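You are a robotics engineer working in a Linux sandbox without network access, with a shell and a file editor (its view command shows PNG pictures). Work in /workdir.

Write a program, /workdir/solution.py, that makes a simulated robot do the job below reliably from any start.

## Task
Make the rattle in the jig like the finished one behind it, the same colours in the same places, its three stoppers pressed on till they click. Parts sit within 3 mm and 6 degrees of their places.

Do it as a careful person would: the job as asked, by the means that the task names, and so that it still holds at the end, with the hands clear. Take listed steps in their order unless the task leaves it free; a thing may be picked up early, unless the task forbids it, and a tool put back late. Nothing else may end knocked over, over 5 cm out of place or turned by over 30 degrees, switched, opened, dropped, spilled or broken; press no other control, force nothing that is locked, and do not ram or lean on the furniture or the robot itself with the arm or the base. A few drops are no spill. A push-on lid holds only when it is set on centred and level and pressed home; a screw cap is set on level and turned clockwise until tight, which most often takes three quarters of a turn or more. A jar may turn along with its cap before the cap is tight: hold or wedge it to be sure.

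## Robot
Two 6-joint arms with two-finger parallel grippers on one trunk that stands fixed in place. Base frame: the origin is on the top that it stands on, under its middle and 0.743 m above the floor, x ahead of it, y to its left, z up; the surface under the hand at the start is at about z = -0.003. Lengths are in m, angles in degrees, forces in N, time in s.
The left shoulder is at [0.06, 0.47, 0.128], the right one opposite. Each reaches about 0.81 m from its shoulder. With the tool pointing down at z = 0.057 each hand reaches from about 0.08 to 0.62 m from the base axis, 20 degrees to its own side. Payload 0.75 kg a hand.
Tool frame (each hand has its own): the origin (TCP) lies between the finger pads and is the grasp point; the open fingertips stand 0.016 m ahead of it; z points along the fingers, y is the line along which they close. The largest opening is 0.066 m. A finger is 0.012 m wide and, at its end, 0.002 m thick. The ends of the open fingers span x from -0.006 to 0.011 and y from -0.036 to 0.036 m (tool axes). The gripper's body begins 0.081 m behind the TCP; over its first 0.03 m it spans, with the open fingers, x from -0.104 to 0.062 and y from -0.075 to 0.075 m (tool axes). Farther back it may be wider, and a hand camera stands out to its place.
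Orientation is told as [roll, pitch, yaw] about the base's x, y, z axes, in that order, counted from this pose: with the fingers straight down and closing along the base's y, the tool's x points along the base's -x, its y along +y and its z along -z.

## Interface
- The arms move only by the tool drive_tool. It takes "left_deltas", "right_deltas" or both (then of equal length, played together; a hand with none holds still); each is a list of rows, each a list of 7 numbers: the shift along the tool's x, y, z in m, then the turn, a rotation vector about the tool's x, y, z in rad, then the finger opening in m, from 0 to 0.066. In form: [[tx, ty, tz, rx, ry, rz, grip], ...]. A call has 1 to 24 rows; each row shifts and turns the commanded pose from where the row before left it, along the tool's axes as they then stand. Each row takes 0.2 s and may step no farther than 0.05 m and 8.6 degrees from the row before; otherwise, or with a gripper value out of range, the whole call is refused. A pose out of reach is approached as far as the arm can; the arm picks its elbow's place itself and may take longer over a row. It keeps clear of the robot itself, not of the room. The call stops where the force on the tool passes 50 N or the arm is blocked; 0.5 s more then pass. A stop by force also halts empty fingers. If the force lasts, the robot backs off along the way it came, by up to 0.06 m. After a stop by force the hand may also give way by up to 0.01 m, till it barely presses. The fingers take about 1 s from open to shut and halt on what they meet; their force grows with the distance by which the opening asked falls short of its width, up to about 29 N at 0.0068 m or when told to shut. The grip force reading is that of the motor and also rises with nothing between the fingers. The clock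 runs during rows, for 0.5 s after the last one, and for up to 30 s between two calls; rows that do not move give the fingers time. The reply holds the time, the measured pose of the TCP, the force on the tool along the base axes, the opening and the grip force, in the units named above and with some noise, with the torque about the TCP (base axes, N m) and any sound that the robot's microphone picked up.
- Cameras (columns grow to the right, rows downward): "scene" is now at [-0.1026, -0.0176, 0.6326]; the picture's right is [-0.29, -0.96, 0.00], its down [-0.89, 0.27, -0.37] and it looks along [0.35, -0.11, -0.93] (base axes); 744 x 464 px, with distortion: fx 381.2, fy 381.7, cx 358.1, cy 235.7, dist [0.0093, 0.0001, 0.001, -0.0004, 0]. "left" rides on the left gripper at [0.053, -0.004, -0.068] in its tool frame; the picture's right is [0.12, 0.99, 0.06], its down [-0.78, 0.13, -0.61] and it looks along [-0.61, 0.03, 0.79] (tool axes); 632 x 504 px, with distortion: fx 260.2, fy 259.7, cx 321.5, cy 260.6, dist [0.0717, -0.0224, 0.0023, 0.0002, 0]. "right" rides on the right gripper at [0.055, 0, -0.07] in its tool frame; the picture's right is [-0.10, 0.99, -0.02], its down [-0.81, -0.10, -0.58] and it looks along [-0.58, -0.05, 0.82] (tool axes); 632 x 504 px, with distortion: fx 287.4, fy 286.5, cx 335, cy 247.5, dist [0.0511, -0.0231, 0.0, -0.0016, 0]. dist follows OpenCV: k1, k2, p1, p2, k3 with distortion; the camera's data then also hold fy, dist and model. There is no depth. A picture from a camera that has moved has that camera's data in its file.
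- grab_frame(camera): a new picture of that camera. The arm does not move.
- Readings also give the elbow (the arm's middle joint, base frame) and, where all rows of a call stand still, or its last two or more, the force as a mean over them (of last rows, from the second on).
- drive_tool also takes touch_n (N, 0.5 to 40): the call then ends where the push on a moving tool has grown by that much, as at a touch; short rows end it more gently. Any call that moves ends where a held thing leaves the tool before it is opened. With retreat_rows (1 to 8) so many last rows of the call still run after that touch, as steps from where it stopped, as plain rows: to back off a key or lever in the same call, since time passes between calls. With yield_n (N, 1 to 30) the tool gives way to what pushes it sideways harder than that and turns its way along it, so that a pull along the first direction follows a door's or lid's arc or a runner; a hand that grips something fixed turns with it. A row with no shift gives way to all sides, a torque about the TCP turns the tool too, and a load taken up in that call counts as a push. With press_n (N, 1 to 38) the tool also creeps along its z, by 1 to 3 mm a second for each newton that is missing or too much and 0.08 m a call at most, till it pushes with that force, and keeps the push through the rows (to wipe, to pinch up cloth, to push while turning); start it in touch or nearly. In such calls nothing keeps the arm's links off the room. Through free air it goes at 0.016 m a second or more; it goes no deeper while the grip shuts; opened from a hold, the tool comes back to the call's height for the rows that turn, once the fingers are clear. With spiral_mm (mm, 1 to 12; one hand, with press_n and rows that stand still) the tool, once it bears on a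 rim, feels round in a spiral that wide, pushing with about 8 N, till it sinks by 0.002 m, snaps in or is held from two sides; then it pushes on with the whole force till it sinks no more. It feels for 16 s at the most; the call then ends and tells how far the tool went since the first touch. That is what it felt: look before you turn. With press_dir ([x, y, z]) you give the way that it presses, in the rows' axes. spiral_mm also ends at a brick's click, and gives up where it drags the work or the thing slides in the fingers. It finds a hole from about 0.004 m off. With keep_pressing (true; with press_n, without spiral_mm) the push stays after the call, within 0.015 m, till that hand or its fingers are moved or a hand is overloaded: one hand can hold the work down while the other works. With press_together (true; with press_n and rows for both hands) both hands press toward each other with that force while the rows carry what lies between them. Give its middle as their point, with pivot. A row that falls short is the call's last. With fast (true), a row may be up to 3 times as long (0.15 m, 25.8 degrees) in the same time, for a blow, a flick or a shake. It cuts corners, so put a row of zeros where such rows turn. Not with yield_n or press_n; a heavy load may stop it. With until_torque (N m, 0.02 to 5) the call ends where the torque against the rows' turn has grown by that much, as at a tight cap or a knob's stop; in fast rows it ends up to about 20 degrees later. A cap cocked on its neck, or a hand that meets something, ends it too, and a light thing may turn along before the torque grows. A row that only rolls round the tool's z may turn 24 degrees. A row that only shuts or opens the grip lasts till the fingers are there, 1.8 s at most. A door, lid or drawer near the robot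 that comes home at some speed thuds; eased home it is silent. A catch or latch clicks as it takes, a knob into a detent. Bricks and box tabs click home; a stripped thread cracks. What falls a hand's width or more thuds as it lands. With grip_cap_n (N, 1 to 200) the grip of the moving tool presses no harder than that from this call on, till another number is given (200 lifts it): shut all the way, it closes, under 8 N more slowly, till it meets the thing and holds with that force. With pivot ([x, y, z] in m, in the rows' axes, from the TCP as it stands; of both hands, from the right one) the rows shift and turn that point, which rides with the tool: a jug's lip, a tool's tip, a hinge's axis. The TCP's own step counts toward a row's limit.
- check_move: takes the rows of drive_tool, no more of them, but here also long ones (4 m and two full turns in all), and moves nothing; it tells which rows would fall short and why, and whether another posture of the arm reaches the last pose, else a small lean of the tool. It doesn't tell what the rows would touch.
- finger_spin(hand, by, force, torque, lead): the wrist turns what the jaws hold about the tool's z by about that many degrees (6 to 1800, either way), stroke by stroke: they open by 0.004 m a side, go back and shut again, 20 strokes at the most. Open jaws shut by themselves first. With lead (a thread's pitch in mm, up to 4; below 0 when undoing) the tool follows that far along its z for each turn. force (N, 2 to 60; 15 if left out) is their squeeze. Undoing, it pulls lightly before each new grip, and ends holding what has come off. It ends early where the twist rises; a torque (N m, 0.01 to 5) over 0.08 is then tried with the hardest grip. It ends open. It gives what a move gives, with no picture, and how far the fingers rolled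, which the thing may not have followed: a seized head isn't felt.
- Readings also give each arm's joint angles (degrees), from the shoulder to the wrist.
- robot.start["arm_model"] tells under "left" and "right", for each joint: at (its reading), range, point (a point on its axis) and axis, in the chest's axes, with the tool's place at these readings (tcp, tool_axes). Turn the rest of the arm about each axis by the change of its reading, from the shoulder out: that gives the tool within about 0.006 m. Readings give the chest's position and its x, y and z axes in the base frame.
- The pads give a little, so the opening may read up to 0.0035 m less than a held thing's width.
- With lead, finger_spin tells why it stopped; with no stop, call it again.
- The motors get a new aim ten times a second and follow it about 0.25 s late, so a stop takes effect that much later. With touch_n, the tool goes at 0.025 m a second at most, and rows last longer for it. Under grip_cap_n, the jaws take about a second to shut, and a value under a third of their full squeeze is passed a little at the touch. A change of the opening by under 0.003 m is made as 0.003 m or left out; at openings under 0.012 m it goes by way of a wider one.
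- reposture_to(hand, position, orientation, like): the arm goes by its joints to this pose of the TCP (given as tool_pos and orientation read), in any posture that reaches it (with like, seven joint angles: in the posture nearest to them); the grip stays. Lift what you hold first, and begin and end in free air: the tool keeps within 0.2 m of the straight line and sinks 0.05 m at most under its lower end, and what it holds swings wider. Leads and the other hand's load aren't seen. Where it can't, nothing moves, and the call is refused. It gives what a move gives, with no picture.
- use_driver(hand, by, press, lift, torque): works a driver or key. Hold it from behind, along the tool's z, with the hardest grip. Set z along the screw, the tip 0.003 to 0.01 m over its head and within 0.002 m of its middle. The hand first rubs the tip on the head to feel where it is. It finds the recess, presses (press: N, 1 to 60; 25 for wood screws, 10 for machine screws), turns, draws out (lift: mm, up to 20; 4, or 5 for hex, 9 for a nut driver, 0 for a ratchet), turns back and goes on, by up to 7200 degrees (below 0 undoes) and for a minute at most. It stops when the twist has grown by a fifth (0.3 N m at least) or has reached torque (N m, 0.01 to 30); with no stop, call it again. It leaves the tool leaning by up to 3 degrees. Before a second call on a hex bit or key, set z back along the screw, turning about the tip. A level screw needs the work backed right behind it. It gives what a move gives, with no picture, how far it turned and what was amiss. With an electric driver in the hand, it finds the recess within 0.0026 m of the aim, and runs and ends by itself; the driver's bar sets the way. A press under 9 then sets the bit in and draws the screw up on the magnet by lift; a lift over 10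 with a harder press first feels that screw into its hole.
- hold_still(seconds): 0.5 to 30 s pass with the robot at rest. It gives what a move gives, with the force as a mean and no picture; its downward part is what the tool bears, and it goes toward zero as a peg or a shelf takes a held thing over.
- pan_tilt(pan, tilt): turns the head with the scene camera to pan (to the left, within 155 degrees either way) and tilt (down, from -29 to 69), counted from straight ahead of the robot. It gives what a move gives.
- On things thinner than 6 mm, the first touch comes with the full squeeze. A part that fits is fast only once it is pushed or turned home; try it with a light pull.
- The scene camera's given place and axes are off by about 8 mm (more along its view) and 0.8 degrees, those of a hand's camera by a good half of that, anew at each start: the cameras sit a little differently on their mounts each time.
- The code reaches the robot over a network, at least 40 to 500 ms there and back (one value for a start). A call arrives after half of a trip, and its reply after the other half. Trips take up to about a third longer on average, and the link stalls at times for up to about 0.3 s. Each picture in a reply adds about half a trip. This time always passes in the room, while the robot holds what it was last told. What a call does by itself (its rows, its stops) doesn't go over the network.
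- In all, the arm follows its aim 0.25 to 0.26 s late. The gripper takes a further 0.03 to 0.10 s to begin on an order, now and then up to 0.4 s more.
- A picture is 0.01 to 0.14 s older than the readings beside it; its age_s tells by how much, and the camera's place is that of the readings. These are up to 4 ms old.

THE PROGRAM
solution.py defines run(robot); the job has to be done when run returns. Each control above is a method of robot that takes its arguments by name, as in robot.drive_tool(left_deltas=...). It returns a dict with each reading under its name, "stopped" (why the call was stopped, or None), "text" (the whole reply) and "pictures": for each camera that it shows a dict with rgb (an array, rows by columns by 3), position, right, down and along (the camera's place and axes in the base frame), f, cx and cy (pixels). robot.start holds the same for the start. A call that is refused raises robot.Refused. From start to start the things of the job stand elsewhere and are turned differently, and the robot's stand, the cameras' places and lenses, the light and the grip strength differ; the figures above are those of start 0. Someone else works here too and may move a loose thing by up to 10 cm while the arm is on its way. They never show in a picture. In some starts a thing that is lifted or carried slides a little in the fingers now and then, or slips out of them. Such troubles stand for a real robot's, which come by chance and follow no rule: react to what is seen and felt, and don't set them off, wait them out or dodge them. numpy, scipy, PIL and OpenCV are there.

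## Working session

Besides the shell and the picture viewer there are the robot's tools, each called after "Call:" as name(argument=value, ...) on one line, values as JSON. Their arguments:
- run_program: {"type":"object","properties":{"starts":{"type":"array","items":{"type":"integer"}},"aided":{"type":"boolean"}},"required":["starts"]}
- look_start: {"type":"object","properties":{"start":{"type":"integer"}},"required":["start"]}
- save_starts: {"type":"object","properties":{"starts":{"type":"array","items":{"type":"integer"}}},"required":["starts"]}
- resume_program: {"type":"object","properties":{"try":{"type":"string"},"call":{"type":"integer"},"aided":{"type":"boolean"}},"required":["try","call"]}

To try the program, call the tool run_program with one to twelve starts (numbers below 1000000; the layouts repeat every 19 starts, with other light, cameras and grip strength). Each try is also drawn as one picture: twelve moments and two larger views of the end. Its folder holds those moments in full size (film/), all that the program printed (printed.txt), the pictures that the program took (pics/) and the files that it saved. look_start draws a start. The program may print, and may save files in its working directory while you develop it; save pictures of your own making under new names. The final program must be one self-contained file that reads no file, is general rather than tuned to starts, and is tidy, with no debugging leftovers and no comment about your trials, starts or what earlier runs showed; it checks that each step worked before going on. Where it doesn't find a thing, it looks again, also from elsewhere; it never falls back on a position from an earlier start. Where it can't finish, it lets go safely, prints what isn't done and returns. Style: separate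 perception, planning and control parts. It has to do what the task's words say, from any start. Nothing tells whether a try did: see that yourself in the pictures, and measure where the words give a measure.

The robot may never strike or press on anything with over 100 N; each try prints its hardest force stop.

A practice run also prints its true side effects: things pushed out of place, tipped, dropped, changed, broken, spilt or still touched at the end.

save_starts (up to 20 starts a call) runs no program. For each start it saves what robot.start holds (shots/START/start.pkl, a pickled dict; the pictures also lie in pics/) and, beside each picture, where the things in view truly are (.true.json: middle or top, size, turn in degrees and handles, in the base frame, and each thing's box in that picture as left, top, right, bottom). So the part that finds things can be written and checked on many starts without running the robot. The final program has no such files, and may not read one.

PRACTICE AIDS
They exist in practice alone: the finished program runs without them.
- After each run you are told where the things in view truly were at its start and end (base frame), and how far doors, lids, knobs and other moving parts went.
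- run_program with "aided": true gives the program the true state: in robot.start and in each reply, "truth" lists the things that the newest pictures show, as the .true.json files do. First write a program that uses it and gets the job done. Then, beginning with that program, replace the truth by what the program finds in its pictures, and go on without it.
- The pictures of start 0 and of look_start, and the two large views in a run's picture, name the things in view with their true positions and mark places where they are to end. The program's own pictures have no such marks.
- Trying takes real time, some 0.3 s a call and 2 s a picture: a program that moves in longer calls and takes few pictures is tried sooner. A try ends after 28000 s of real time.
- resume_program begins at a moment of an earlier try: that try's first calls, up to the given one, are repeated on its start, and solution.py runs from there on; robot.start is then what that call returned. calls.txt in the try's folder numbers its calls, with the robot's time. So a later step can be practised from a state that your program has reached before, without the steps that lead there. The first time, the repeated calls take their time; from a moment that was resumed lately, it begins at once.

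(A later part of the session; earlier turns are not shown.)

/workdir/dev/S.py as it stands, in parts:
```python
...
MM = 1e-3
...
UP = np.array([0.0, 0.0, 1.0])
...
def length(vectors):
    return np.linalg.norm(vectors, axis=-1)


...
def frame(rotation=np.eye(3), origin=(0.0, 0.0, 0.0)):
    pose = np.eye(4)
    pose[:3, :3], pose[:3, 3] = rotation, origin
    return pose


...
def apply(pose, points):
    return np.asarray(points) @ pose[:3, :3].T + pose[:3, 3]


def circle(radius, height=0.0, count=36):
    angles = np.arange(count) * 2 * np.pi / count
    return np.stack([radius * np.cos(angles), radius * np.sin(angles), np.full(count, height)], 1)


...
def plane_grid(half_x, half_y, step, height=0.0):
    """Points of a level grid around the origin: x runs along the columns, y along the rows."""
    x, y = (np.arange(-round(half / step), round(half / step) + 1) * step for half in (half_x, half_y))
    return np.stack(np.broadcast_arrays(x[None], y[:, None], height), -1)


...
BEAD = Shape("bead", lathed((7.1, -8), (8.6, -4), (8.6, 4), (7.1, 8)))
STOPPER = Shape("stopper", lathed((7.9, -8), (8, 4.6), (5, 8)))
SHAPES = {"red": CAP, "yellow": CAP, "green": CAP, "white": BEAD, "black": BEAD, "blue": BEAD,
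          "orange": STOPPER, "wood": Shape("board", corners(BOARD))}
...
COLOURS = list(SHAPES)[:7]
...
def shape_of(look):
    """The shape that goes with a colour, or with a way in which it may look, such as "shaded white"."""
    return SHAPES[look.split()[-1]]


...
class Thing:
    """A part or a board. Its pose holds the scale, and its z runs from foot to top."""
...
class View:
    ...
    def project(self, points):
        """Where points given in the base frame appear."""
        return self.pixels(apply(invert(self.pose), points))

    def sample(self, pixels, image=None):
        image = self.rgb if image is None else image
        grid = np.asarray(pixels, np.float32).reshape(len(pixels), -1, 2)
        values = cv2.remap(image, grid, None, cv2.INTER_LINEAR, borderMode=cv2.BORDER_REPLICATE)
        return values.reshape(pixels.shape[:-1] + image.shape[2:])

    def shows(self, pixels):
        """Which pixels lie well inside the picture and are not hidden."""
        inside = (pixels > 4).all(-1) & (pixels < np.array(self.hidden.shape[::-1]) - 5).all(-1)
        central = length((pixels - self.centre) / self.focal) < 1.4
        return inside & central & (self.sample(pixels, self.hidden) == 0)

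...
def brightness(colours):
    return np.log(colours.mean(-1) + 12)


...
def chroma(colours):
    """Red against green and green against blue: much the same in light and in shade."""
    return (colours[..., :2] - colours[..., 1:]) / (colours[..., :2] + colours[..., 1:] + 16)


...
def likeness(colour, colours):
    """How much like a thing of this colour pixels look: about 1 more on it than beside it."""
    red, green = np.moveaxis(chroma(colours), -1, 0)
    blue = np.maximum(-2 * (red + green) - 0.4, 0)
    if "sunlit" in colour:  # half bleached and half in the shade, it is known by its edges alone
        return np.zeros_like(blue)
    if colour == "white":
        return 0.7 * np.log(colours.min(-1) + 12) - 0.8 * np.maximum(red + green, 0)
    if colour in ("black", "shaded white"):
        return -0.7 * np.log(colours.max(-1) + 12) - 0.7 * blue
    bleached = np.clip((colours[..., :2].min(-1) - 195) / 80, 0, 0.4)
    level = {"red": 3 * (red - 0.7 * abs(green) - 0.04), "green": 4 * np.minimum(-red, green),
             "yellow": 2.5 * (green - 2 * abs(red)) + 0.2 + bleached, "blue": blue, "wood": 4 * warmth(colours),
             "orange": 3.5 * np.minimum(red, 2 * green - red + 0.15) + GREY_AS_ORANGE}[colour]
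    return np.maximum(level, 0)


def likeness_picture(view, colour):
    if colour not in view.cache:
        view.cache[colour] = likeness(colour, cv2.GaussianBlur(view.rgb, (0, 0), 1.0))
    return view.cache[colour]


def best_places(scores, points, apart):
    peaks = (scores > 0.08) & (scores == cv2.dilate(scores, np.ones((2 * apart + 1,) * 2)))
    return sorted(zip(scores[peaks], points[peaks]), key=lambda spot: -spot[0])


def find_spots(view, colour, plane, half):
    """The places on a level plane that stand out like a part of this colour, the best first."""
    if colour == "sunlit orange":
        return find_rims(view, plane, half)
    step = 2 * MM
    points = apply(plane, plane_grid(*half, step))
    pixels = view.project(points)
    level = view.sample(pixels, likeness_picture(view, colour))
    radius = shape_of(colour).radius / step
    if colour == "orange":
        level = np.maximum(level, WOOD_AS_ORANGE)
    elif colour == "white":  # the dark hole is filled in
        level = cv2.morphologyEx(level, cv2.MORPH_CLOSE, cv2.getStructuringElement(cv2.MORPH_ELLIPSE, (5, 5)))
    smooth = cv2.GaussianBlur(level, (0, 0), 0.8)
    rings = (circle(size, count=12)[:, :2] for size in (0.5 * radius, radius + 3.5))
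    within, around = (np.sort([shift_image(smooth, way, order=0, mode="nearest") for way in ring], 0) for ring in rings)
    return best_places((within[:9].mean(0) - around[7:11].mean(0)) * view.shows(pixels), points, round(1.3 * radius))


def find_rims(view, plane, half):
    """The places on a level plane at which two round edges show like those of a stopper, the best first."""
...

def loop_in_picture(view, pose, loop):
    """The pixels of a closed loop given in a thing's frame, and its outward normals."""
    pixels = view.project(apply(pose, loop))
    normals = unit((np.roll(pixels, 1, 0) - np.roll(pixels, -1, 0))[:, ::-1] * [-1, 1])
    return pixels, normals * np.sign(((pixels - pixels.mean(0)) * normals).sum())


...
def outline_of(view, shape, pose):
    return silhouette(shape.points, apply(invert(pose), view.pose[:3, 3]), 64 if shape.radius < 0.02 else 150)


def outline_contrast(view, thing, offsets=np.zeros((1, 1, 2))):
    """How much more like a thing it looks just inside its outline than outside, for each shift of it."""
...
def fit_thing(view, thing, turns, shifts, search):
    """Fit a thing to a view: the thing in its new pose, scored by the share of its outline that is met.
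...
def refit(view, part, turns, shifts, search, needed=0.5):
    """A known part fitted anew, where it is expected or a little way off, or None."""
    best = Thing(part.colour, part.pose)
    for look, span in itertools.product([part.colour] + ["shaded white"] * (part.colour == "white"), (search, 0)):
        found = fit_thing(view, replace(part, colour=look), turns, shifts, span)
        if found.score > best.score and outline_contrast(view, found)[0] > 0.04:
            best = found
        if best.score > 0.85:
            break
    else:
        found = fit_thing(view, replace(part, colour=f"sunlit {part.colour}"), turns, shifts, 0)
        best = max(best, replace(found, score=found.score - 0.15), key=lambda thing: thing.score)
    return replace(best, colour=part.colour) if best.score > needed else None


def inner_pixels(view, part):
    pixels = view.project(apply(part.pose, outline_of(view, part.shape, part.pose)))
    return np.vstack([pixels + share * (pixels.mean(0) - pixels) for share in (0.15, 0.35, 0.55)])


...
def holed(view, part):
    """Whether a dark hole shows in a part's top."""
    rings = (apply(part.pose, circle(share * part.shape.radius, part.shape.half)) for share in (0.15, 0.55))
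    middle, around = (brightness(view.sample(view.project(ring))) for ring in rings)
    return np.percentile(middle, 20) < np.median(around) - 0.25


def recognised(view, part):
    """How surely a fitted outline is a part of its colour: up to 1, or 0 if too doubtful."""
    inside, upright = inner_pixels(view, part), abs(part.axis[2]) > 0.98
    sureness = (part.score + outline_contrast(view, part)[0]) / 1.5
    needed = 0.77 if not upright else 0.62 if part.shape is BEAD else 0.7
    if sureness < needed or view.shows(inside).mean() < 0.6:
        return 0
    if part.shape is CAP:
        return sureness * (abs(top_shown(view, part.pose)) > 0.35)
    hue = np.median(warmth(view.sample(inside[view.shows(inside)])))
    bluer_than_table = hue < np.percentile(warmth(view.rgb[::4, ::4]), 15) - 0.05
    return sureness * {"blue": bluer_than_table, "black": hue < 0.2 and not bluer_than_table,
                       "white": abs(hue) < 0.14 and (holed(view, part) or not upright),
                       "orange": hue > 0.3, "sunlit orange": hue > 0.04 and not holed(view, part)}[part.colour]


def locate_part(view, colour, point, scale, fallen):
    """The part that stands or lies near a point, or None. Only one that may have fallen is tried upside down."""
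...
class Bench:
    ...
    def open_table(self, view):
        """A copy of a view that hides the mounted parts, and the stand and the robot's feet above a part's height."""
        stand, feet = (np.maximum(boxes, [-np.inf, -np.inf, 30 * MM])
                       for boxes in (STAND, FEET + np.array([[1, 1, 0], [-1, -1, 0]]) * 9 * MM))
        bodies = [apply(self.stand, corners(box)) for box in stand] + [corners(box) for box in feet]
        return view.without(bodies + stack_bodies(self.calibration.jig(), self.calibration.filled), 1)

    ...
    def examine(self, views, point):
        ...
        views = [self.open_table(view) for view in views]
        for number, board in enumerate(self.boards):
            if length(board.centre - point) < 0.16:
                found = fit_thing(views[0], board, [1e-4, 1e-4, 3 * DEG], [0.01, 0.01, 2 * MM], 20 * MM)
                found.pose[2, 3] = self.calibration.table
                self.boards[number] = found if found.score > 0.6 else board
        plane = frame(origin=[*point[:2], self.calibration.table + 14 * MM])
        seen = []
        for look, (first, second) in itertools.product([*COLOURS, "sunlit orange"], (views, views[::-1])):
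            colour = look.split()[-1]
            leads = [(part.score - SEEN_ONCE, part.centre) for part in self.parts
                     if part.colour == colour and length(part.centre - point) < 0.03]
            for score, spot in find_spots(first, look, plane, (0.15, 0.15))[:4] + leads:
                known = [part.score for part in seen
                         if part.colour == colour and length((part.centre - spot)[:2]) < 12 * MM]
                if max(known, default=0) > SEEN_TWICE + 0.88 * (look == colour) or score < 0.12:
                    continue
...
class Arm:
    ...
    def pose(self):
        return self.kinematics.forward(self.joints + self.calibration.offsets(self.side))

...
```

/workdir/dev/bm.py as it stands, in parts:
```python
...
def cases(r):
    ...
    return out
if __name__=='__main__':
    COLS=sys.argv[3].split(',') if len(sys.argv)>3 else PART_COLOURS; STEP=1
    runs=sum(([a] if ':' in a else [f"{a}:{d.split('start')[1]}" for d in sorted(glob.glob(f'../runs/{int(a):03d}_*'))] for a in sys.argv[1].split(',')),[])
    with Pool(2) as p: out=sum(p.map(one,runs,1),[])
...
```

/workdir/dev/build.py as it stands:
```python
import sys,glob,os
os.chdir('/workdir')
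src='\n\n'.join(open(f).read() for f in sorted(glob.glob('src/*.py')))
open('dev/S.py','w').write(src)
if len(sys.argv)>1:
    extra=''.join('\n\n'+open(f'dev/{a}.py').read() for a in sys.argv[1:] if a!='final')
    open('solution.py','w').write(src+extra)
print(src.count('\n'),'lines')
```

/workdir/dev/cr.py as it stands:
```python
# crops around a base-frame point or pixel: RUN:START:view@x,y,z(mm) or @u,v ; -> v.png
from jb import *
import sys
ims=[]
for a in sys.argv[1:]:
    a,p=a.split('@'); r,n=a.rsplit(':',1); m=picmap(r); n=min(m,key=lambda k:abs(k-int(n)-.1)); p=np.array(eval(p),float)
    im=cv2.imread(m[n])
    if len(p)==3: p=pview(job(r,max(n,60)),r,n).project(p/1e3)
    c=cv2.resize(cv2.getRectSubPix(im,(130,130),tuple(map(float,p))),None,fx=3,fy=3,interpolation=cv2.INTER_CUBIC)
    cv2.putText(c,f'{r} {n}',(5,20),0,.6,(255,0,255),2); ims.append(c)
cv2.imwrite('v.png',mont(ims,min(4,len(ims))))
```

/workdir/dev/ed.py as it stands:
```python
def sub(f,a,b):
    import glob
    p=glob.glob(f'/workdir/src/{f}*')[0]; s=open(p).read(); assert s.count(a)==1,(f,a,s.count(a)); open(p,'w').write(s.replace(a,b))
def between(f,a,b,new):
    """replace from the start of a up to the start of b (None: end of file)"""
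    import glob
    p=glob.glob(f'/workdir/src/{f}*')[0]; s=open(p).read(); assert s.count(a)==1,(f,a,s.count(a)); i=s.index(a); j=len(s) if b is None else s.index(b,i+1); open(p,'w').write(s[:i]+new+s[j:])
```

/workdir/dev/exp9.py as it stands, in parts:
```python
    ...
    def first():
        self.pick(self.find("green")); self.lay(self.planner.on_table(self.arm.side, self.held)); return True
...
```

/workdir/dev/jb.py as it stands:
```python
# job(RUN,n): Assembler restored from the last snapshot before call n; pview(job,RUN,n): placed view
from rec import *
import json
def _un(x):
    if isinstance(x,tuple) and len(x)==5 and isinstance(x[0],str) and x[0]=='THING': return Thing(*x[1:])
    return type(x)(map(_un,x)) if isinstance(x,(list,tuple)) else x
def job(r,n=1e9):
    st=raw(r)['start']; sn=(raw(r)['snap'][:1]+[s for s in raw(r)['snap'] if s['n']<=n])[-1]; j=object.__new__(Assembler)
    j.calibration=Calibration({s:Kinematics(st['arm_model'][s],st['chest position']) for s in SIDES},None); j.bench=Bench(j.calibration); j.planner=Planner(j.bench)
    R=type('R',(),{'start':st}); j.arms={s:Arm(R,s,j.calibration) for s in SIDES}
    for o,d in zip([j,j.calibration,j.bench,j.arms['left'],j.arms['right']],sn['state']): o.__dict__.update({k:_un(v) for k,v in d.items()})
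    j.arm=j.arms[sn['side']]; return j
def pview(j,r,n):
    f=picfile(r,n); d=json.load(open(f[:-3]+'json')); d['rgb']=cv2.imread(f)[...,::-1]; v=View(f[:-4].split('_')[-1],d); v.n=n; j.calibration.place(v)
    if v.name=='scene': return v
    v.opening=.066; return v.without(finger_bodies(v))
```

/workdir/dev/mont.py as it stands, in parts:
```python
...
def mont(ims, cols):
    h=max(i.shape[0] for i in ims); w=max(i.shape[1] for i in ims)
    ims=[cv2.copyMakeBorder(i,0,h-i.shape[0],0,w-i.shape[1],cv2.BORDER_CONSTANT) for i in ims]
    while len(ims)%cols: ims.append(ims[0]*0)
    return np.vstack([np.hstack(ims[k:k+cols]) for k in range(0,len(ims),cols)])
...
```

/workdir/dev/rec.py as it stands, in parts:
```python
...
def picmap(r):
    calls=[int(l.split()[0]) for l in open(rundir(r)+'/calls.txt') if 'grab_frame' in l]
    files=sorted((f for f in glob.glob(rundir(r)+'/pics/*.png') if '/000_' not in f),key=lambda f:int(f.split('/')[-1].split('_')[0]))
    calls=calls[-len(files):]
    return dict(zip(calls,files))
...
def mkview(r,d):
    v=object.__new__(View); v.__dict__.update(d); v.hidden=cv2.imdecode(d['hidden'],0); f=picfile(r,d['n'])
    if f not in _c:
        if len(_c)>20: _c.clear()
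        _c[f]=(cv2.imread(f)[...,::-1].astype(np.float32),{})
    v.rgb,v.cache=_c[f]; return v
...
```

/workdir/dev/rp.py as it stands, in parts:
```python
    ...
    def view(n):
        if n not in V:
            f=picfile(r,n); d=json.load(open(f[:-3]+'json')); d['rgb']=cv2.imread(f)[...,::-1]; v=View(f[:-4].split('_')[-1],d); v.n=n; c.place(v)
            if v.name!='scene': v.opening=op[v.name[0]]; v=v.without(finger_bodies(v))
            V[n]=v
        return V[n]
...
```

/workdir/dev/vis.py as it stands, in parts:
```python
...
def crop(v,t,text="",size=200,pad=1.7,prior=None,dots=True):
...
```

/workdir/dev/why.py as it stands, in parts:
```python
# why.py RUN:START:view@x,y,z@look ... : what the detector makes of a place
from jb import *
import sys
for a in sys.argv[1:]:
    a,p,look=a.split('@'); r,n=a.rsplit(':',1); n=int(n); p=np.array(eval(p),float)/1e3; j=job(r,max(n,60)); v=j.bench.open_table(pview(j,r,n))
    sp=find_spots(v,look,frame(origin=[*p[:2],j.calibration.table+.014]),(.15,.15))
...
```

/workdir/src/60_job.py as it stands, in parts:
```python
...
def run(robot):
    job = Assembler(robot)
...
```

```bash
cd /workdir/dev; python3 - <<'E'
from ed import *
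sub('34','''        best = max(best, replace(found, score=found.score - 0.15), key=lambda thing: thing.score)
''','''        found.score -= 0.05 if part.shape is STOPPER and best.score < 0.65 else 0.15  # any edge counts for it
        best = max(best, found, key=lambda thing: thing.score)
''')
E
cd ..; python3 dev/build.py dbg
```

```text
1953 lines
```

Call:
run_program(starts=[171,172,173,174,175,176,178,179])

```text
start 171: the program ran to its end; ended at 1111 s after 634 calls; force stops 0; side effects: none; picture: runs/060_start171/film.png
truly, at the start (base frame, m): red bottle top middle [0.127, 0.276, 0.021], turned 94.0 degrees; white bead middle [0.169, -0.35, 0.005], turned 107.0 degrees; yellow bottle top middle [0.142, 0.214, 0.021], turned -76.0 degrees; green bottle top middle [0.063, 0.257, 0.021], turned -68.0 degrees; black bead middle [0.358, -0.095, 0.005], turned -108.0 degrees; red bottle top middle [0.08, 0.199, 0.021], turned 112.0 degrees; yellow bottle top middle [0.095, 0.137, 0.021], turned 109.0 degrees; blue bead middle [0.318, -0.485, 0.005], turned -47.0 degrees; green bottle top middle [0.158, 0.154, 0.021], turned 89.0 degrees; stopper middle [0.295, -0.258, 0.017], turned -97.0 degrees; stopper middle [0.259, -0.337, 0.017], turned -16.0 degrees; stopper middle [0.268, -0.42, 0.017], turned 8.0 degrees; bead board middle [0.267, -0.344, 0.006], turned -79.0 degrees; bottle top board middle [0.112, 0.205, 0.01], turned -75.0 degrees; finished rattle middle [0.462, -0.057, 0.105], turned -86.0 degrees
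truly, at the end (base frame, m): red bottle top middle [0.128, 0.277, 0.021], turned 93.0 degrees; white bead middle [0.169, -0.35, 0.005], turned 107.0 degrees; yellow bottle top middle [0.24, -0.184, 0.022], turned -176.0 degrees; green bottle top middle [0.235, -0.118, 0.022], turned -158.0 degrees; black bead middle [0.358, -0.095, 0.005], turned -108.0 degrees; red bottle top middle [0.23, -0.053, 0.022], turned 22.0 degrees; yellow bottle top middle [0.094, 0.139, 0.021], turned 109.0 degrees; blue bead middle [0.318, -0.485, 0.005], turned -47.0 degrees; green bottle top middle [0.158, 0.155, 0.021], turned 89.0 degrees; stopper middle [0.295, -0.258, 0.017], turned -97.0 degrees; stopper middle [0.259, -0.337, 0.017], turned -16.0 degrees; stopper middle [0.268, -0.42, 0.017], turned 8.0 degrees; bead board middle [0.267, -0.344, 0.006], turned -79.0 degrees; bottle top board middle [0.112, 0.207, 0.01], turned -76.0 degrees; rattle stick middle [0.232, -0.073, 0.034], turned -86.0 degrees
Not done: no white bead was found. The three pins hold [1, 1, 1] of their 4 parts each.
calls 634 cpu 190 filled [1, 1, 1] 430go 500go 632find

start 172: the program ran to its end; ended at 896 s after 635 calls; force stops 0; side effects: none; picture: runs/060_start172/film.png
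truly, at the start (base frame, m): red bottle top middle [0.156, 0.203, 0.019], turned 99.0 degrees; white bead middle [0.214, -0.278, 0.003], turned -34.0 degrees; yellow bottle top middle [0.224, 0.255, 0.019], turned -94.0 degrees; green bottle top middle [0.212, 0.135, 0.019], turned 96.0 degrees; black bead middle [0.28, -0.153, 0.003], turned -169.0 degrees; red bottle top middle [0.149, 0.141, 0.019], turned -99.0 degrees; yellow bottle top middle [0.16, 0.262, 0.019], turned 83.0 degrees; blue bead middle [0.385, -0.374, 0.003], turned 17.0 degrees; green bottle top middle [0.219, 0.197, 0.019], turned 90.0 degrees; stopper middle [0.328, -0.301, 0.014], turned 105.0 degrees; stopper middle [0.373, -0.451, 0.003], turned 50.0 degrees; stopper middle [0.214, -0.551, 0.003], turned -74.0 degrees; finished rattle middle [0.439, -0.118, 0.104], turned -94.0 degrees; rattle stick middle [0.209, -0.104, 0.031], turned -94.0 degrees; bottle top board middle [0.187, 0.199, 0.007], turned -96.0 degrees; bead board middle [0.312, -0.358, 0.004], turned -84.0 degrees
truly, at the end (base frame, m): red bottle top middle [0.21, -0.084, 0.019], turned -9.0 degrees; yellow bottle top middle [0.202, -0.209, 0.019], turned 140.0 degrees; green bottle top middle [0.203, -0.209, 0.037], turned -25.0 degrees; red bottle top middle [0.207, -0.146, 0.037], turned 155.0 degrees; yellow bottle top middle [0.211, -0.084, 0.037], turned -40.0 degrees; green bottle top middle [0.207, -0.147, 0.019], turned -42.0 degrees; stopper middle [0.206, -0.147, 0.056], turned 0.0 degrees; stopper middle [0.21, -0.084, 0.056], turned 125.0 degrees; stopper middle [0.203, -0.209, 0.056], turned -52.0 degrees; bead board middle [0.308, -0.359, 0.004], turned -83.0 degrees; bottle top board middle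 [0.187, 0.2, 0.007], turned -96.0 degrees; finished rattle middle [0.439, -0.118, 0.104], turned -94.0 degrees; rattle stick middle [0.209, -0.103, 0.031], turned -93.0 degrees
calls 635 cpu 56 filled [4, 4, 4]

start 173: the program ran to its end; ended at 920 s after 667 calls; force stops 0; side effects: none; picture: runs/060_start173/film.png
truly, at the start (base frame, m): red bottle top middle [0.362, 0.239, 0.021], turned -72.0 degrees; white bead middle [0.187, -0.338, 0.017], turned 72.0 degrees; yellow bottle top middle [0.302, 0.231, 0.021], turned -74.0 degrees; green bottle top middle [0.368, 0.178, 0.021], turned 108.0 degrees; black bead middle [0.304, -0.263, 0.005], turned -81.0 degrees; red bottle top middle [0.305, 0.173, 0.021], turned 109.0 degrees; yellow bottle top middle [0.373, 0.119, 0.021], turned -72.0 degrees; blue bead middle [0.435, -0.51, 0.005], turned -96.0 degrees; green bottle top middle [0.314, 0.113, 0.021], turned -90.0 degrees; stopper middle [0.243, -0.368, 0.017], turned -177.0 degrees; stopper middle [0.252, -0.429, 0.017], turned -34.0 degrees; stopper middle [0.261, -0.463, 0.017], turned -52.0 degrees; rattle stick middle [0.325, -0.102, 0.033], turned -93.0 degrees; bottle top board middle [0.337, 0.175, 0.01], turned -84.0 degrees; finished rattle middle [0.555, -0.113, 0.106], turned -93.0 degrees; bead board middle [0.243, -0.413, 0.006], turned -88.0 degrees
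truly, at the end (base frame, m): red bottle top middle [0.325, -0.144, 0.039], turned 141.0 degrees; yellow bottle top middle [0.328, -0.083, 0.039], turned 141.0 degrees; green bottle top middle [0.324, -0.144, 0.022], turned -36.0 degrees; black bead middle [0.325, -0.144, 0.033], turned -1.0 degrees; red bottle top middle [0.328, -0.083, 0.022], turned -21.0 degrees; yellow bottle top middle [0.322, -0.206, 0.022], turned 142.0 degrees; blue bead middle [0.322, -0.206, 0.033], turned -93.0 degrees; green bottle top middle [0.322, -0.206, 0.039], turned 141.0 degrees; stopper middle [0.327, -0.082, 0.058], turned 155.0 degrees; stopper middle [0.324, -0.145, 0.058], turned -48.0 degrees; stopper middle [0.321, -0.207, 0.058], turned -38.0 degrees; bead board middle [0.243, -0.413, 0.006], turned -88.0 degrees; bottle top board middle [0.336, 0.178, 0.01], turned -84.0 degrees; rattle stick middle [0.326, -0.101, 0.033], turned -93.0 degrees
calls 667 cpu 54 filled [4, 4, 4] 307sight

start 174: the program ran to its end; ended at 814 s after 659 calls; force stops 0; side effects: none; picture: runs/060_start174/film.png
truly, at the start (base frame, m): red bottle top middle [0.245, 0.157, 0.022], turned 65.0 degrees; white bead middle [0.251, -0.415, 0.005], turned -178.0 degrees; yellow bottle top middle [0.305, 0.221, 0.022], turned -107.0 degrees; green bottle top middle [0.243, 0.218, 0.022], turned 91.0 degrees; black bead middle [0.402, -0.295, 0.005], turned 116.0 degrees; red bottle top middle [0.241, 0.277, 0.022], turned 84.0 degrees; yellow bottle top middle [0.301, 0.282, 0.022], turned 117.0 degrees; blue bead middle [0.413, -0.473, 0.005], turned -2.0 degrees; green bottle top middle [0.309, 0.162, 0.022], turned -88.0 degrees; stopper middle [0.334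, -0.244, 0.005], turned 46.0 degrees; stopper middle [0.345, -0.358, 0.017], turned -154.0 degrees; stopper middle [0.364, -0.455, 0.017], turned -165.0 degrees; finished rattle middle [0.503, -0.055, 0.106], turned -84.0 degrees; rattle stick middle [0.273, -0.077, 0.033], turned -84.0 degrees; bottle top board middle [0.275, 0.219, 0.01], turned -87.0 degrees; bead board middle [0.322, -0.376, 0.006], turned -83.0 degrees
truly, at the end (base frame, m): red bottle top middle [0.273, -0.057, 0.022], turned -47.0 degrees; yellow bottle top middle [0.286, -0.184, 0.022], turned 122.0 degrees; green bottle top middle [0.285, -0.184, 0.04], turned -31.0 degrees; red bottle top middle [0.279, -0.122, 0.04], turned -43.0 degrees; yellow bottle top middle [0.273, -0.057, 0.04], turned -18.0 degrees; blue bead middle [0.285, -0.184, 0.033], turned 5.0 degrees; green bottle top middle [0.279, -0.122, 0.022], turned 148.0 degrees; stopper middle [0.285, -0.184, 0.059], turned -44.0 degrees; stopper middle [0.278, -0.121, 0.059], turned 123.0 degrees; stopper middle [0.272, -0.058, 0.059], turned -157.0 degrees; bead board middle [0.322, -0.376, 0.006], turned -83.0 degrees; bottle top board middle [0.272, 0.221, 0.01], turned -86.0 degrees; rattle stick middle [0.274, -0.077, 0.033], turned -84.0 degrees
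calls 659 cpu 56 filled [4, 4, 4] 229sight

start 175: the program ran to its end; ended at 885 s after 623 calls; force stops 0; side effects: none; picture: runs/060_start175/film.png
truly, at the start (base frame, m): red bottle top middle [0.357, 0.355, 0.014], turned 73.0 degrees; white bead middle [0.187, -0.366, -0.002], turned 88.0 degrees; yellow bottle top middle [0.419, 0.297, 0.014], turned 93.0 degrees; green bottle top middle [0.359, 0.296, 0.014], turned -81.0 degrees; black bead middle [0.165, -0.209, -0.002], turned 60.0 degrees; red bottle top middle [0.419, 0.358, 0.014], turned 87.0 degrees; yellow bottle top middle [0.36, 0.237, 0.014], turned 88.0 degrees; blue bead middle [0.37, -0.265, -0.002], turned -117.0 degrees; green bottle top middle [0.421, 0.239, 0.014], turned -87.0 degrees; stopper middle [0.303, -0.202, 0.009], turned 116.0 degrees; stopper middle [0.304, -0.306, 0.009], turned -29.0 degrees; rattle stick middle [0.253, -0.004, 0.025], turned -89.0 degrees; finished rattle middle [0.483, -0.001, 0.099], turned -89.0 degrees; bottle top board middle [0.389, 0.297, 0.003], turned -89.0 degrees; bead board middle [0.278, -0.284, -0.001], turned -87.0 degrees
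truly, at the end (base frame, m): red bottle top middle [0.254, -0.046, 0.031], turned -87.0 degrees; yellow bottle top middle [0.256, -0.107, 0.014], turned -67.0 degrees; green bottle top middle [0.256, -0.109, 0.031], turned 143.0 degrees; red bottle top middle [0.254, 0.015, 0.014], turned -146.0 degrees; yellow bottle top middle [0.254, 0.016, 0.031], turned -58.0 degrees; green bottle top middle [0.254, -0.046, 0.014], turned 72.0 degrees; stopper middle [0.253, 0.016, 0.05], turned 71.0 degrees; stopper middle [0.254, -0.046, 0.05], turned -65.0 degrees; stopper middle [0.255, -0.108, 0.05], turned -5.0 degrees; bead board middle [0.278, -0.284, -0.001], turned -87.0 degrees; bottle top board middle [0.388, 0.301, 0.003], turned -89.0 degrees
calls 623 cpu 50 filled [4, 4, 4] 68close_on

start 176: the program ran to its end; ended at 855 s after 606 calls; force stops 0; side effects: none; picture: runs/060_start176/film.png
truly, at the start (base frame, m): red bottle top middle [0.373, 0.191, 0.021], turned 20.0 degrees; white bead middle [0.429, -0.54, 0.004], turned 91.0 degrees; yellow bottle top middle [0.278, 0.113, 0.021], turned -131.0 degrees; green bottle top middle [0.332, 0.241, 0.021], turned -141.0 degrees; black bead middle [0.524, -0.484, 0.004], turned 80.0 degrees; red bottle top middle [0.326, 0.152, 0.021], turned 40.0 degrees; yellow bottle top middle [0.285, 0.203, 0.021], turned 17.0 degrees; blue bead middle [0.329, -0.333, 0.004], turned -32.0 degrees; green bottle top middle [0.237, 0.163, 0.021], turned 38.0 degrees; stopper middle [0.262, -0.347, 0.016], turned -148.0 degrees; stopper middle [0.293, -0.378, 0.016], turned -180.0 degrees; stopper middle [0.356, -0.461, 0.016], turned 121.0 degrees; rattle stick middle [0.388, -0.109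, 0.033], turned -89.0 degrees; bottle top board middle [0.306, 0.177, 0.009], turned -141.0 degrees; finished rattle middle [0.619, -0.106, 0.105], turned -89.0 degrees; bead board middle [0.282, -0.403, 0.005], turned -61.0 degrees
truly, at the end (base frame, m): red bottle top middle [0.39, -0.155, 0.039], turned -108.0 degrees; white bead middle [0.389, -0.09, 0.032], turned 104.0 degrees; yellow bottle top middle [0.392, -0.219, 0.021], turned 109.0 degrees; green bottle top middle [0.391, -0.219, 0.039], turned 84.0 degrees; black bead middle [0.39, -0.155, 0.032], turned 87.0 degrees; red bottle top middle [0.39, -0.089, 0.021], turned -87.0 degrees; yellow bottle top middle [0.389, -0.089, 0.039], turned -108.0 degrees; blue bead middle [0.391, -0.219, 0.032], turned -61.0 degrees; green bottle top middle [0.391, -0.154, 0.021], turned -80.0 degrees; stopper middle [0.391, -0.219, 0.059], turned 179.0 degrees; stopper middle [0.389, -0.09, 0.059], turned -179.0 degrees; stopper middle [0.39, -0.154, 0.059], turned 121.0 degrees; bead board middle [0.282, -0.403, 0.005], turned -61.0 degrees; bottle top board middle [0.304, 0.178, 0.009], turned -141.0 degrees; rattle stick middle [0.389, -0.109, 0.033], turned -89.0 degrees
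calls 606 cpu 49 filled [4, 4, 4]

start 178: the program ran to its end; ended at 830 s after 637 calls; force stops 0; side effects: none; picture: runs/060_start178/film.png
truly, at the start (base frame, m): red bottle top middle [0.112, 0.239, 0.024], turned -113.0 degrees; white bead middle [0.35, -0.125, 0.006], turned -59.0 degrees; yellow bottle top middle [0.156, 0.364, 0.024], turned -113.0 degrees; green bottle top middle [0.135, 0.301, 0.024], turned 58.0 degrees; black bead middle [0.217, -0.254, 0.006], turned 167.0 degrees; red bottle top middle [0.221, 0.341, 0.024], turned 66.0 degrees; yellow bottle top middle [0.199, 0.276, 0.024], turned 85.0 degrees; blue bead middle [0.393, -0.095, 0.006], turned -44.0 degrees; green bottle top middle [0.178, 0.215, 0.024], turned 71.0 degrees; stopper middle [0.384, -0.193, 0.019], turned -33.0 degrees; stopper middle [0.446, -0.312, 0.019], turned 91.0 degrees; stopper middle [0.363, -0.436, 0.006], turned 112.0 degrees; bead board middle [0.385, -0.287, 0.007], turned -63.0 degrees; bottle top board middle [0.167, 0.289, 0.011], turned -109.0 degrees
truly, at the end (base frame, m): red bottle top middle [0.282, -0.062, 0.044], turned 149.0 degrees; white bead middle [0.275, 0.008, 0.036], turned -68.0 degrees; yellow bottle top middle [0.275, 0.009, 0.044], turned 114.0 degrees; green bottle top middle [0.288, -0.13, 0.044], turned -49.0 degrees; black bead middle [0.282, -0.061, 0.036], turned 113.0 degrees; red bottle top middle [0.275, 0.008, 0.024], turned -67.0 degrees; yellow bottle top middle [0.287, -0.131, 0.024], turned -114.0 degrees; blue bead middle [0.288, -0.13, 0.036], turned -121.0 degrees; green bottle top middle [0.282, -0.06, 0.024], turned -31.0 degrees; stopper middle [0.274, 0.008, 0.065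], turned -113.0 degrees; stopper middle [0.287, -0.13, 0.065], turned 54.0 degrees; stopper middle [0.281, -0.061, 0.065], turned 112.0 degrees; bottle top board middle [0.165, 0.29, 0.011], turned -110.0 degrees; bead board middle [0.385, -0.287, 0.007], turned -63.0 degrees
calls 637 cpu 52 filled [4, 4, 4] 192close_on

start 179: the program ran to its end; ended at 1017 s after 712 calls; force stops 0; side effects: none; picture: runs/060_start179/film.png
truly, at the start (base frame, m): red bottle top middle [0.445, 0.307, 0.019], turned -128.0 degrees; white bead middle [0.249, -0.122, 0.003], turned 40.0 degrees; yellow bottle top middle [0.505, 0.281, 0.019], turned 86.0 degrees; green bottle top middle [0.479, 0.225, 0.019], turned 46.0 degrees; black bead middle [0.464, -0.118, 0.003], turned -49.0 degrees; red bottle top middle [0.452, 0.171, 0.019], turned -110.0 degrees; yellow bottle top middle [0.395, 0.199, 0.019], turned -118.0 degrees; blue bead middle [0.441, -0.459, 0.003], turned 73.0 degrees; green bottle top middle [0.42, 0.252, 0.019], turned -105.0 degrees; stopper middle [0.4, -0.233, 0.003], turned 48.0 degrees; stopper middle [0.265, -0.283, 0.014], turned -153.0 degrees; stopper middle [0.278, -0.399, 0.014], turned -145.0 degrees; rattle stick middle [0.336, -0.09, 0.031], turned -90.0 degrees; finished rattle middle [0.567, -0.083, 0.104], turned -90.0 degrees; bottle top board middle [0.45, 0.24, 0.007], turned -115.0 degrees; bead board middle [0.256, -0.361, 0.004], turned -77.0 degrees
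truly, at the end (base frame, m): red bottle top middle [0.337, -0.071, 0.019], turned 91.0 degrees; yellow bottle top middle [0.337, -0.07, 0.037], turned -73.0 degrees; green bottle top middle [0.337, -0.197, 0.037], turned -98.0 degrees; black bead middle [0.336, -0.133, 0.03], turned 134.0 degrees; red bottle top middle [0.337, -0.135, 0.037], turned 107.0 degrees; yellow bottle top middle [0.335, -0.196, 0.019], turned 103.0 degrees; blue bead middle [0.337, -0.197, 0.03], turned 76.0 degrees; green bottle top middle [0.337, -0.133, 0.019], turned 107.0 degrees; stopper middle [0.337, -0.071, 0.056], turned 35.0 degrees; stopper middle [0.336, -0.197, 0.056], turned 125.0 degrees; stopper middle [0.337, -0.134, 0.056], turned -160.0 degrees; bead board middle [0.256, -0.361, 0.004], turned -77.0 degrees; bottle top board middle [0.447, 0.24, 0.007], turned -115.0 degrees; rattle stick middle [0.337, -0.09, 0.031], turned -90.0 degrees
calls 712 cpu 52 filled [4, 4, 4]
```

```bash
cd /workdir/dev; cat > vs.py <<'E'
# vs.py RUN:START x,y,z look [lo hi] : views that show a place, with detector verdicts -> v.png
from jb import *
import subprocess,sys
r=sys.argv[1]; m=picmap(r); P=np.array(eval(sys.argv[2]))/1e3; out=[]; lo,hi=map(int,sys.argv[4:6]) if len(sys.argv)>4 else (50,9999)
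for n in sorted(m):
    if n<lo or n>hi: continue
    j=job(r,n); v=pview(j,r,n)
    if v.shows(v.project(P+circle(.012))).all() and (length(v.pose[:3,3]-P)<.25 or v.name=='scene'): out.append(n)
print(out); out=out[::len(out)//13+1]
subprocess.run(['python3','cr.py']+[f'{r}:{n}@{sys.argv[2]}' for n in out])
subprocess.run(['python3','why.py']+[f'{r}:{n}@{sys.argv[2]}@{sys.argv[3]}' for n in out])
E
python3 build.py; python3 vs.py 60:171 175,-350,5 white
```

```text
1953 lines
60:171:61 white rank 1 (np.float32(0.17), 71) top [0.2, 0.17, 0.16, 0.16, 0.13] fit 0.41 contrast 0.13 hue -0.06 rec 0.0 [194. 213. 221.]
60:171:230 white rank 9 (np.float32(0.08), 23) top [0.27, 0.21, 0.19, 0.17, 0.16] fit 0.67 contrast 0.16 hue 0.04 rec 0.0 [135. 133. 129.]
60:171:243 white rank 3 (np.float32(0.14), 71) top [0.2, 0.16, 0.16, 0.14, 0.13] fit 0.3 contrast 0.07 hue -0.05 rec 0.0 [200. 217. 221.]
60:171:270 white rank 4 (np.float32(0.14), 68) top [0.17, 0.17, 0.16, 0.14, 0.14] fit 0.36 contrast 0.09 hue -0.06 rec 0.0 [197. 214. 222.]
60:171:290 white rank 7 (np.float32(0.09), 51) top [0.21, 0.19, 0.18, 0.15, 0.14] fit 0.56 contrast 0.06 hue 0.01 rec 0.0 [131. 123. 126.]
60:171:307 white rank 8 (np.float32(0.08), 43) top [0.19, 0.17, 0.16, 0.15, 0.15] fit 0.44 contrast 0.12 hue -0.06 rec 0.0 [197. 216. 221.]
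60:171:348 white rank 9 (np.float32(0.08), 20) top [0.25, 0.23, 0.2, 0.16, 0.15] fit 0.62 contrast 0.18 hue 0.04 rec 0.0 [150. 146. 140.]
60:171:351 white rank 1 (np.float32(0.26), 51) top [0.29, 0.26, 0.18, 0.15, 0.11] fit 0.97 contrast 0.26 hue 0.04 rec 0.82 [176. 169. 158.]
60:171:382 white rank 0 (np.float32(0.24), 58) top [0.24, 0.24, 0.2, 0.19, 0.09] fit 0.7 contrast 0.17 hue 0.03 rec 0.0 [148. 146. 140.]
60:171:414 white rank 5 (np.float32(0.14), 20) top [0.25, 0.22, 0.18, 0.17, 0.15] fit 0.52 contrast 0.07 hue 0.02 rec 0.0 [125. 126. 124.]
[61, 230, 243, 270, 290, 307, 348, 351, 382, 414]
```

View /workdir/dev/v.png

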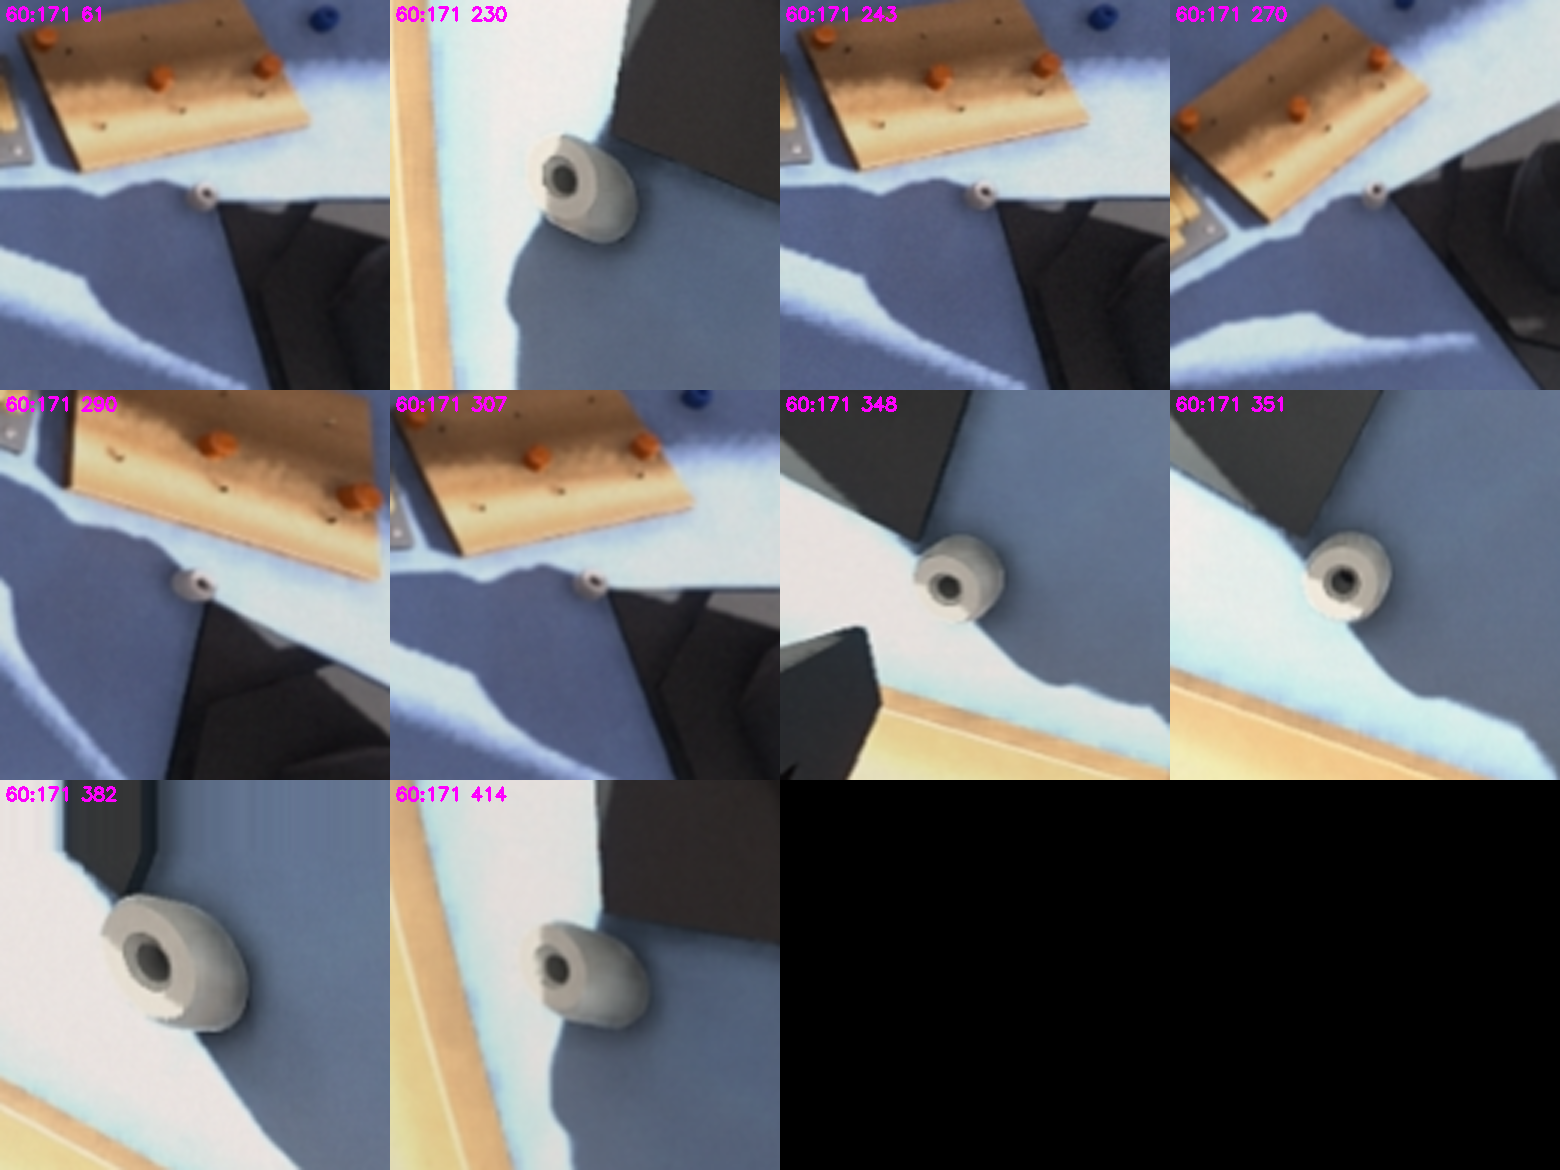

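```bash
cd /workdir/dev; cp -r ../src /tmp/src_060; python3 - <<'E'
from ed import *
sub('34','''    if colour == "sunlit orange":
        return find_rims(view, plane, half)
''','''    if "sunlit" in colour:
        return (find_holes if shape_of(colour) is BEAD else find_rims)(view, plane, half)
''')
sub('34','''def loop_in_picture(''','''def find_holes(view, plane, half):
    """The places on a level plane at which a dark hole shows in a pale top like a white bead's, the best first."""
    points = apply(plane, plane_grid(*half, MM))
    pixels = view.project(points + UP * BEAD.half)
    level = view.sample(pixels, likeness_picture(view, "white"))
    paleness = level - 2 * length(chroma(view.sample(pixels)))
    around = np.min([shift_image(paleness, way[:2], order=0, mode="nearest") for way in circle(5, count=12)], 0)
    return best_places((around - level) * view.shows(pixels), points, 10)


def loop_in_picture(''')
E
python3 build.py; cat bm.py | head -40; cat > t112.py <<'E'
from jb import *
import time
r='60:171'
for n in [61, 230, 243, 270, 290, 307, 348, 351, 382, 414]:
    P=np.array([175,-351,5])/1e3; j=job(r,max(n,62)); v=j.bench.open_table(pview(j,r,n)); t=time.time()
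    sp=find_spots(v,'sunlit white',*((frame(origin=[*P[:2],j.calibration.table+.014]),(.15,.15)) if v.name!='scene' else (frame(origin=[0.2, 0, j.calibration.table + 14 * MM]),(.45,.68))))
    print(n,v.name,[(round(float(s),2),round(length((p-P)[:2])*1e3)) for s,p in sp[:5]],round(time.time()-t,1),end=' ')
    if not sp: print(); continue
    p=min(sp,key=lambda s:length(s[1]-P))[1]
    t=fit_thing(v,Thing('sunlit white',frame(np.eye(3)*j.calibration.scale,p)),np.radians(1.5),.01,.002)
    print(round(t.score,2),outline_contrast(v,t)[0].round(2),(t.centre*1e3).round())
E
python3 t112.py
```

```text
1963 lines
# benchmark of close-up detection: python3 bm.py RUN,RUN [miss|false] [colour]
from rec import *
import sys,re,collections,S,time
from multiprocessing import Pool
PART_COLOURS=COLOURS
L=pickle.load(open('layouts.pkl','rb'))
def cases(r):
    lay=L[int(r.split(':')[1])%19]; st=[t for t in lay if 'stick' in t['name']][0]; bb=[t for t in lay if t['name']=='bead board'][0]
    state=[e for e in raw(r)['rec'] if e['name']=='learn_from_jig'][-1]['pre']['state']; x,y,z,yaw,s=state[30:35]
    T=frame(turn(z=yaw),[x,y,z])@invert(frame(turn(z=st['yaw']*DEG),[*st['centre'][:2],bb['centre'][2]-.009*s]))
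    parts=[[('orange' if t['name']=='stopper' else t['name'].split()[0]),apply(T,t['centre']),1e9] for t in lay]; parts=[p for p in parts if p[0] in PART_COLOURS]
    n=0; cur=None
    for l in open(rundir(r)+'/log.txt'):
        m=re.match(r'\s+#(\d+)',l)
        if m: n=int(m.group(1))
        m=re.search(r'>pick\s+<(\w+) \[(.*?)\]',l)
        if m: cur=np.array(m.group(2).split(),float)/1e3
        if '>check_held' in l and cur is not None:
            for p in parts:
                if length(p[1]-cur)<.02: p[2]=min(p[2],n)
    V={}
    for e in raw(r)['rec']:
        if e['name']=='locate_part': V.setdefault(e['args'][0]['n'],e['args'][0])
    return s,frame(turn(z=yaw),[x,y,z]),parts,V
def one(r):
    s,G,parts,V=cases(r); out=[]
    for n,d in list(V.items())[::STEP]:
        v=mkview(r,d); ray=v.pose[:3,:3]@[0,-.45,1]; point=v.pose[:3,3]+ray*(G[2,3]+.014-v.pose[2,3])/ray[2]
        live=[p for p in parts if p[2]>n]; found=[]
        for c in [k for k in [*COLOURS,"sunlit orange"] if k.split()[-1] in COLS]:
            for score,spot in find_spots(v,c,frame(origin=point),(.15,.15))[:4]:
                if score>=getattr(S,'FAINTEST',.12):
                    t=locate_part(v,c,spot,s,False)
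                    if t: t.look=c; t.colour=c.split()[-1]; found.append(t)
        for c,p,_ in live:
            if c in COLS and length(p-point)<.09 and v.shows(v.project(p+circle(SHAPES[c].radius+.005))).all():
                ok=[t for t in found if t.colour==c and length(v.project(t.centre)-v.project(p))<18]
                out.append((r,c,'hit' if ok else 'miss',crop(v,ok[0] if ok else Thing(c,frame(np.eye(3)*s,p)),f'{r}#{n} {c}',130,2.2,dots=bool(ok))))
        for t in found:
            if t.score<.88 and not any(c==t.colour and length(v.project(t.centre)-v.project(p))<22 for c,p,_ in live): out.append((r,t.colour,'false',crop(v,t,f'{r}#{n}\n{t.look} {t.score:.2f}',130,2.2)))
61 scene [] 0.5 
230 right [(0.57, 3), (0.23, 80), (0.1, 62)] 0.0 0.7 0.41 [ 173. -351.    9.]
243 scene [] 0.4 
270 scene [] 0.4 
290 scene [(0.13, 5)] 0.4 0.7 0.45 [ 173. -348.    8.]
307 scene [] 0.4 
348 right [(0.65, 3), (0.1, 58), (0.08, 80)] 0.0 0.7 0.38 [ 173. -353.   10.]
351 right [(0.74, 4), (0.19, 79)] 0.1 0.95 0.48 [ 175. -354.    9.]
382 right [(0.58, 2), (0.16, 80)] 0.0 0.77 0.41 [ 174. -350.   11.]
414 right [(0.54, 5), (0.18, 79)] 0.1 0.64 0.34 [ 173. -350.    8.]
```

```bash
cd /workdir/dev; python3 - <<'E'
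from ed import *
sub('34','''def recognised(view, part):''','''def pale(view, part):
    """Whether a part is clearly brighter than the shadier side of its surroundings."""
    around = view.project(apply(part.pose, 1.4 * outline_of(view, part.shape, part.pose)))
    inside, outside = (brightness(view.sample(pixels)) for pixels in (inner_pixels(view, part), around))
    return np.median(inside) > np.percentile(outside, 30) + 0.15


def recognised(view, part):''')
sub('34','''                       "white": abs(hue) < 0.14 and (holed(view, part) or not upright),
''','''                       "white": abs(hue) < 0.14 and (holed(view, part) or not upright),
                       "sunlit white": abs(hue) < 0.14 and holed(view, part) and pale(view, part),
''')
sub('36','''[*COLOURS, "sunlit orange"]''','''[*COLOURS, "sunlit orange", "sunlit white"]''')
E
python3 build.py; sed -i 's/\[\*COLOURS,"sunlit orange"\]/[*COLOURS,"sunlit orange","sunlit white"]/' bm.py; tail -12 bm.py; cat > t113.py <<'E'
# all 'sunlit white' finds in hand views of inspections
from jb import *
import bm,sys
from multiprocessing import Pool
def one(r):
    s,G,parts,V=bm.cases(r); out=[]
    for n,d in V.items():
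        v=mkview(r,d); ray=v.pose[:3,:3]@[0,-.45,1]; point=v.pose[:3,3]+ray*(G[2,3]+.014-v.pose[2,3])/ray[2]
        live=[p for p in parts if p[2]>n]; found=[]
        for score,spot in find_spots(v,'sunlit white',frame(origin=point),(.15,.15))[:4]:
            t=locate_part(v,'sunlit white',spot,s,False) if score>=.12 else None
            if t: found.append(t)
        for c,p,_ in live:
            if c=='white' and length(p-point)<.09 and v.shows(v.project(p+circle(SHAPES[c].radius+.005))).all():
                ok=[t for t in found if length(v.project(t.centre)-v.project(p))<18]
                out.append((r,'hit' if ok else 'miss',crop(v,Thing(c,frame(np.eye(3)*s,p)),f'{r}#{n} miss',130,2.2,dots=False)))
        for t in found:
            if not any(c=='white' and length(v.project(t.centre)-v.project(p))<22 for c,p,_ in live): out.append((r,'false',crop(v,replace(t,colour='white'),f'{r}#{n}\n{t.score:.2f}',130,2.2)))
    return out
if __name__=='__main__':
    runs=sum(([a] if ':' in a else [f"{a}:{d.split('start')[1]}" for d in sorted(glob.glob(f'../runs/{int(a):03d}_*'))] for a in sys.argv[1].split(',')),[])
    with Pool(2) as p: out=sum(p.map(one,runs,1),[])
    import collections; print(collections.Counter(o[1] for o in out))
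    ims=[o[2] for o in sorted(out,key=lambda o:o[1]) if o[1]!='hit']; cv2.imwrite('v.png',mont(ims[::len(ims)//96+1],12))
E
time python3 t113.py 37,39,58,59,60,53,25:4,25:106
```

```text
1971 lines
                ok=[t for t in found if t.colour==c and length(v.project(t.centre)-v.project(p))<18]
                out.append((r,c,'hit' if ok else 'miss',crop(v,ok[0] if ok else Thing(c,frame(np.eye(3)*s,p)),f'{r}#{n} {c}',130,2.2,dots=bool(ok))))
        for t in found:
            if t.score<.88 and not any(c==t.colour and length(v.project(t.centre)-v.project(p))<22 for c,p,_ in live): out.append((r,t.colour,'false',crop(v,t,f'{r}#{n}\n{t.look} {t.score:.2f}',130,2.2)))
    return out
if __name__=='__main__':
    COLS=sys.argv[3].split(',') if len(sys.argv)>3 else PART_COLOURS; STEP=1
    runs=sum(([a] if ':' in a else [f"{a}:{d.split('start')[1]}" for d in sorted(glob.glob(f'../runs/{int(a):03d}_*'))] for a in sys.argv[1].split(',')),[])
    with Pool(2) as p: out=sum(p.map(one,runs,1),[])
    C=collections.Counter((c,k) for _,c,k,_ in out); print(*[f"{c} {C[c,'hit']}/{C[c,'miss']}/{C[c,'false']}" for c in COLS],sep=' | ')
    ims=[o[3] for o in sorted(out,key=lambda o:(o[2],o[1])) if o[2] in sys.argv[2]]
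    if ims: cv2.imwrite('v.png',mont(ims[::len(ims)//72+1],12))
Counter({'hit': 112, 'false': 50, 'miss': 35})
real	1m30.405s
user	2m35.660s
sys	0m7.774s
```

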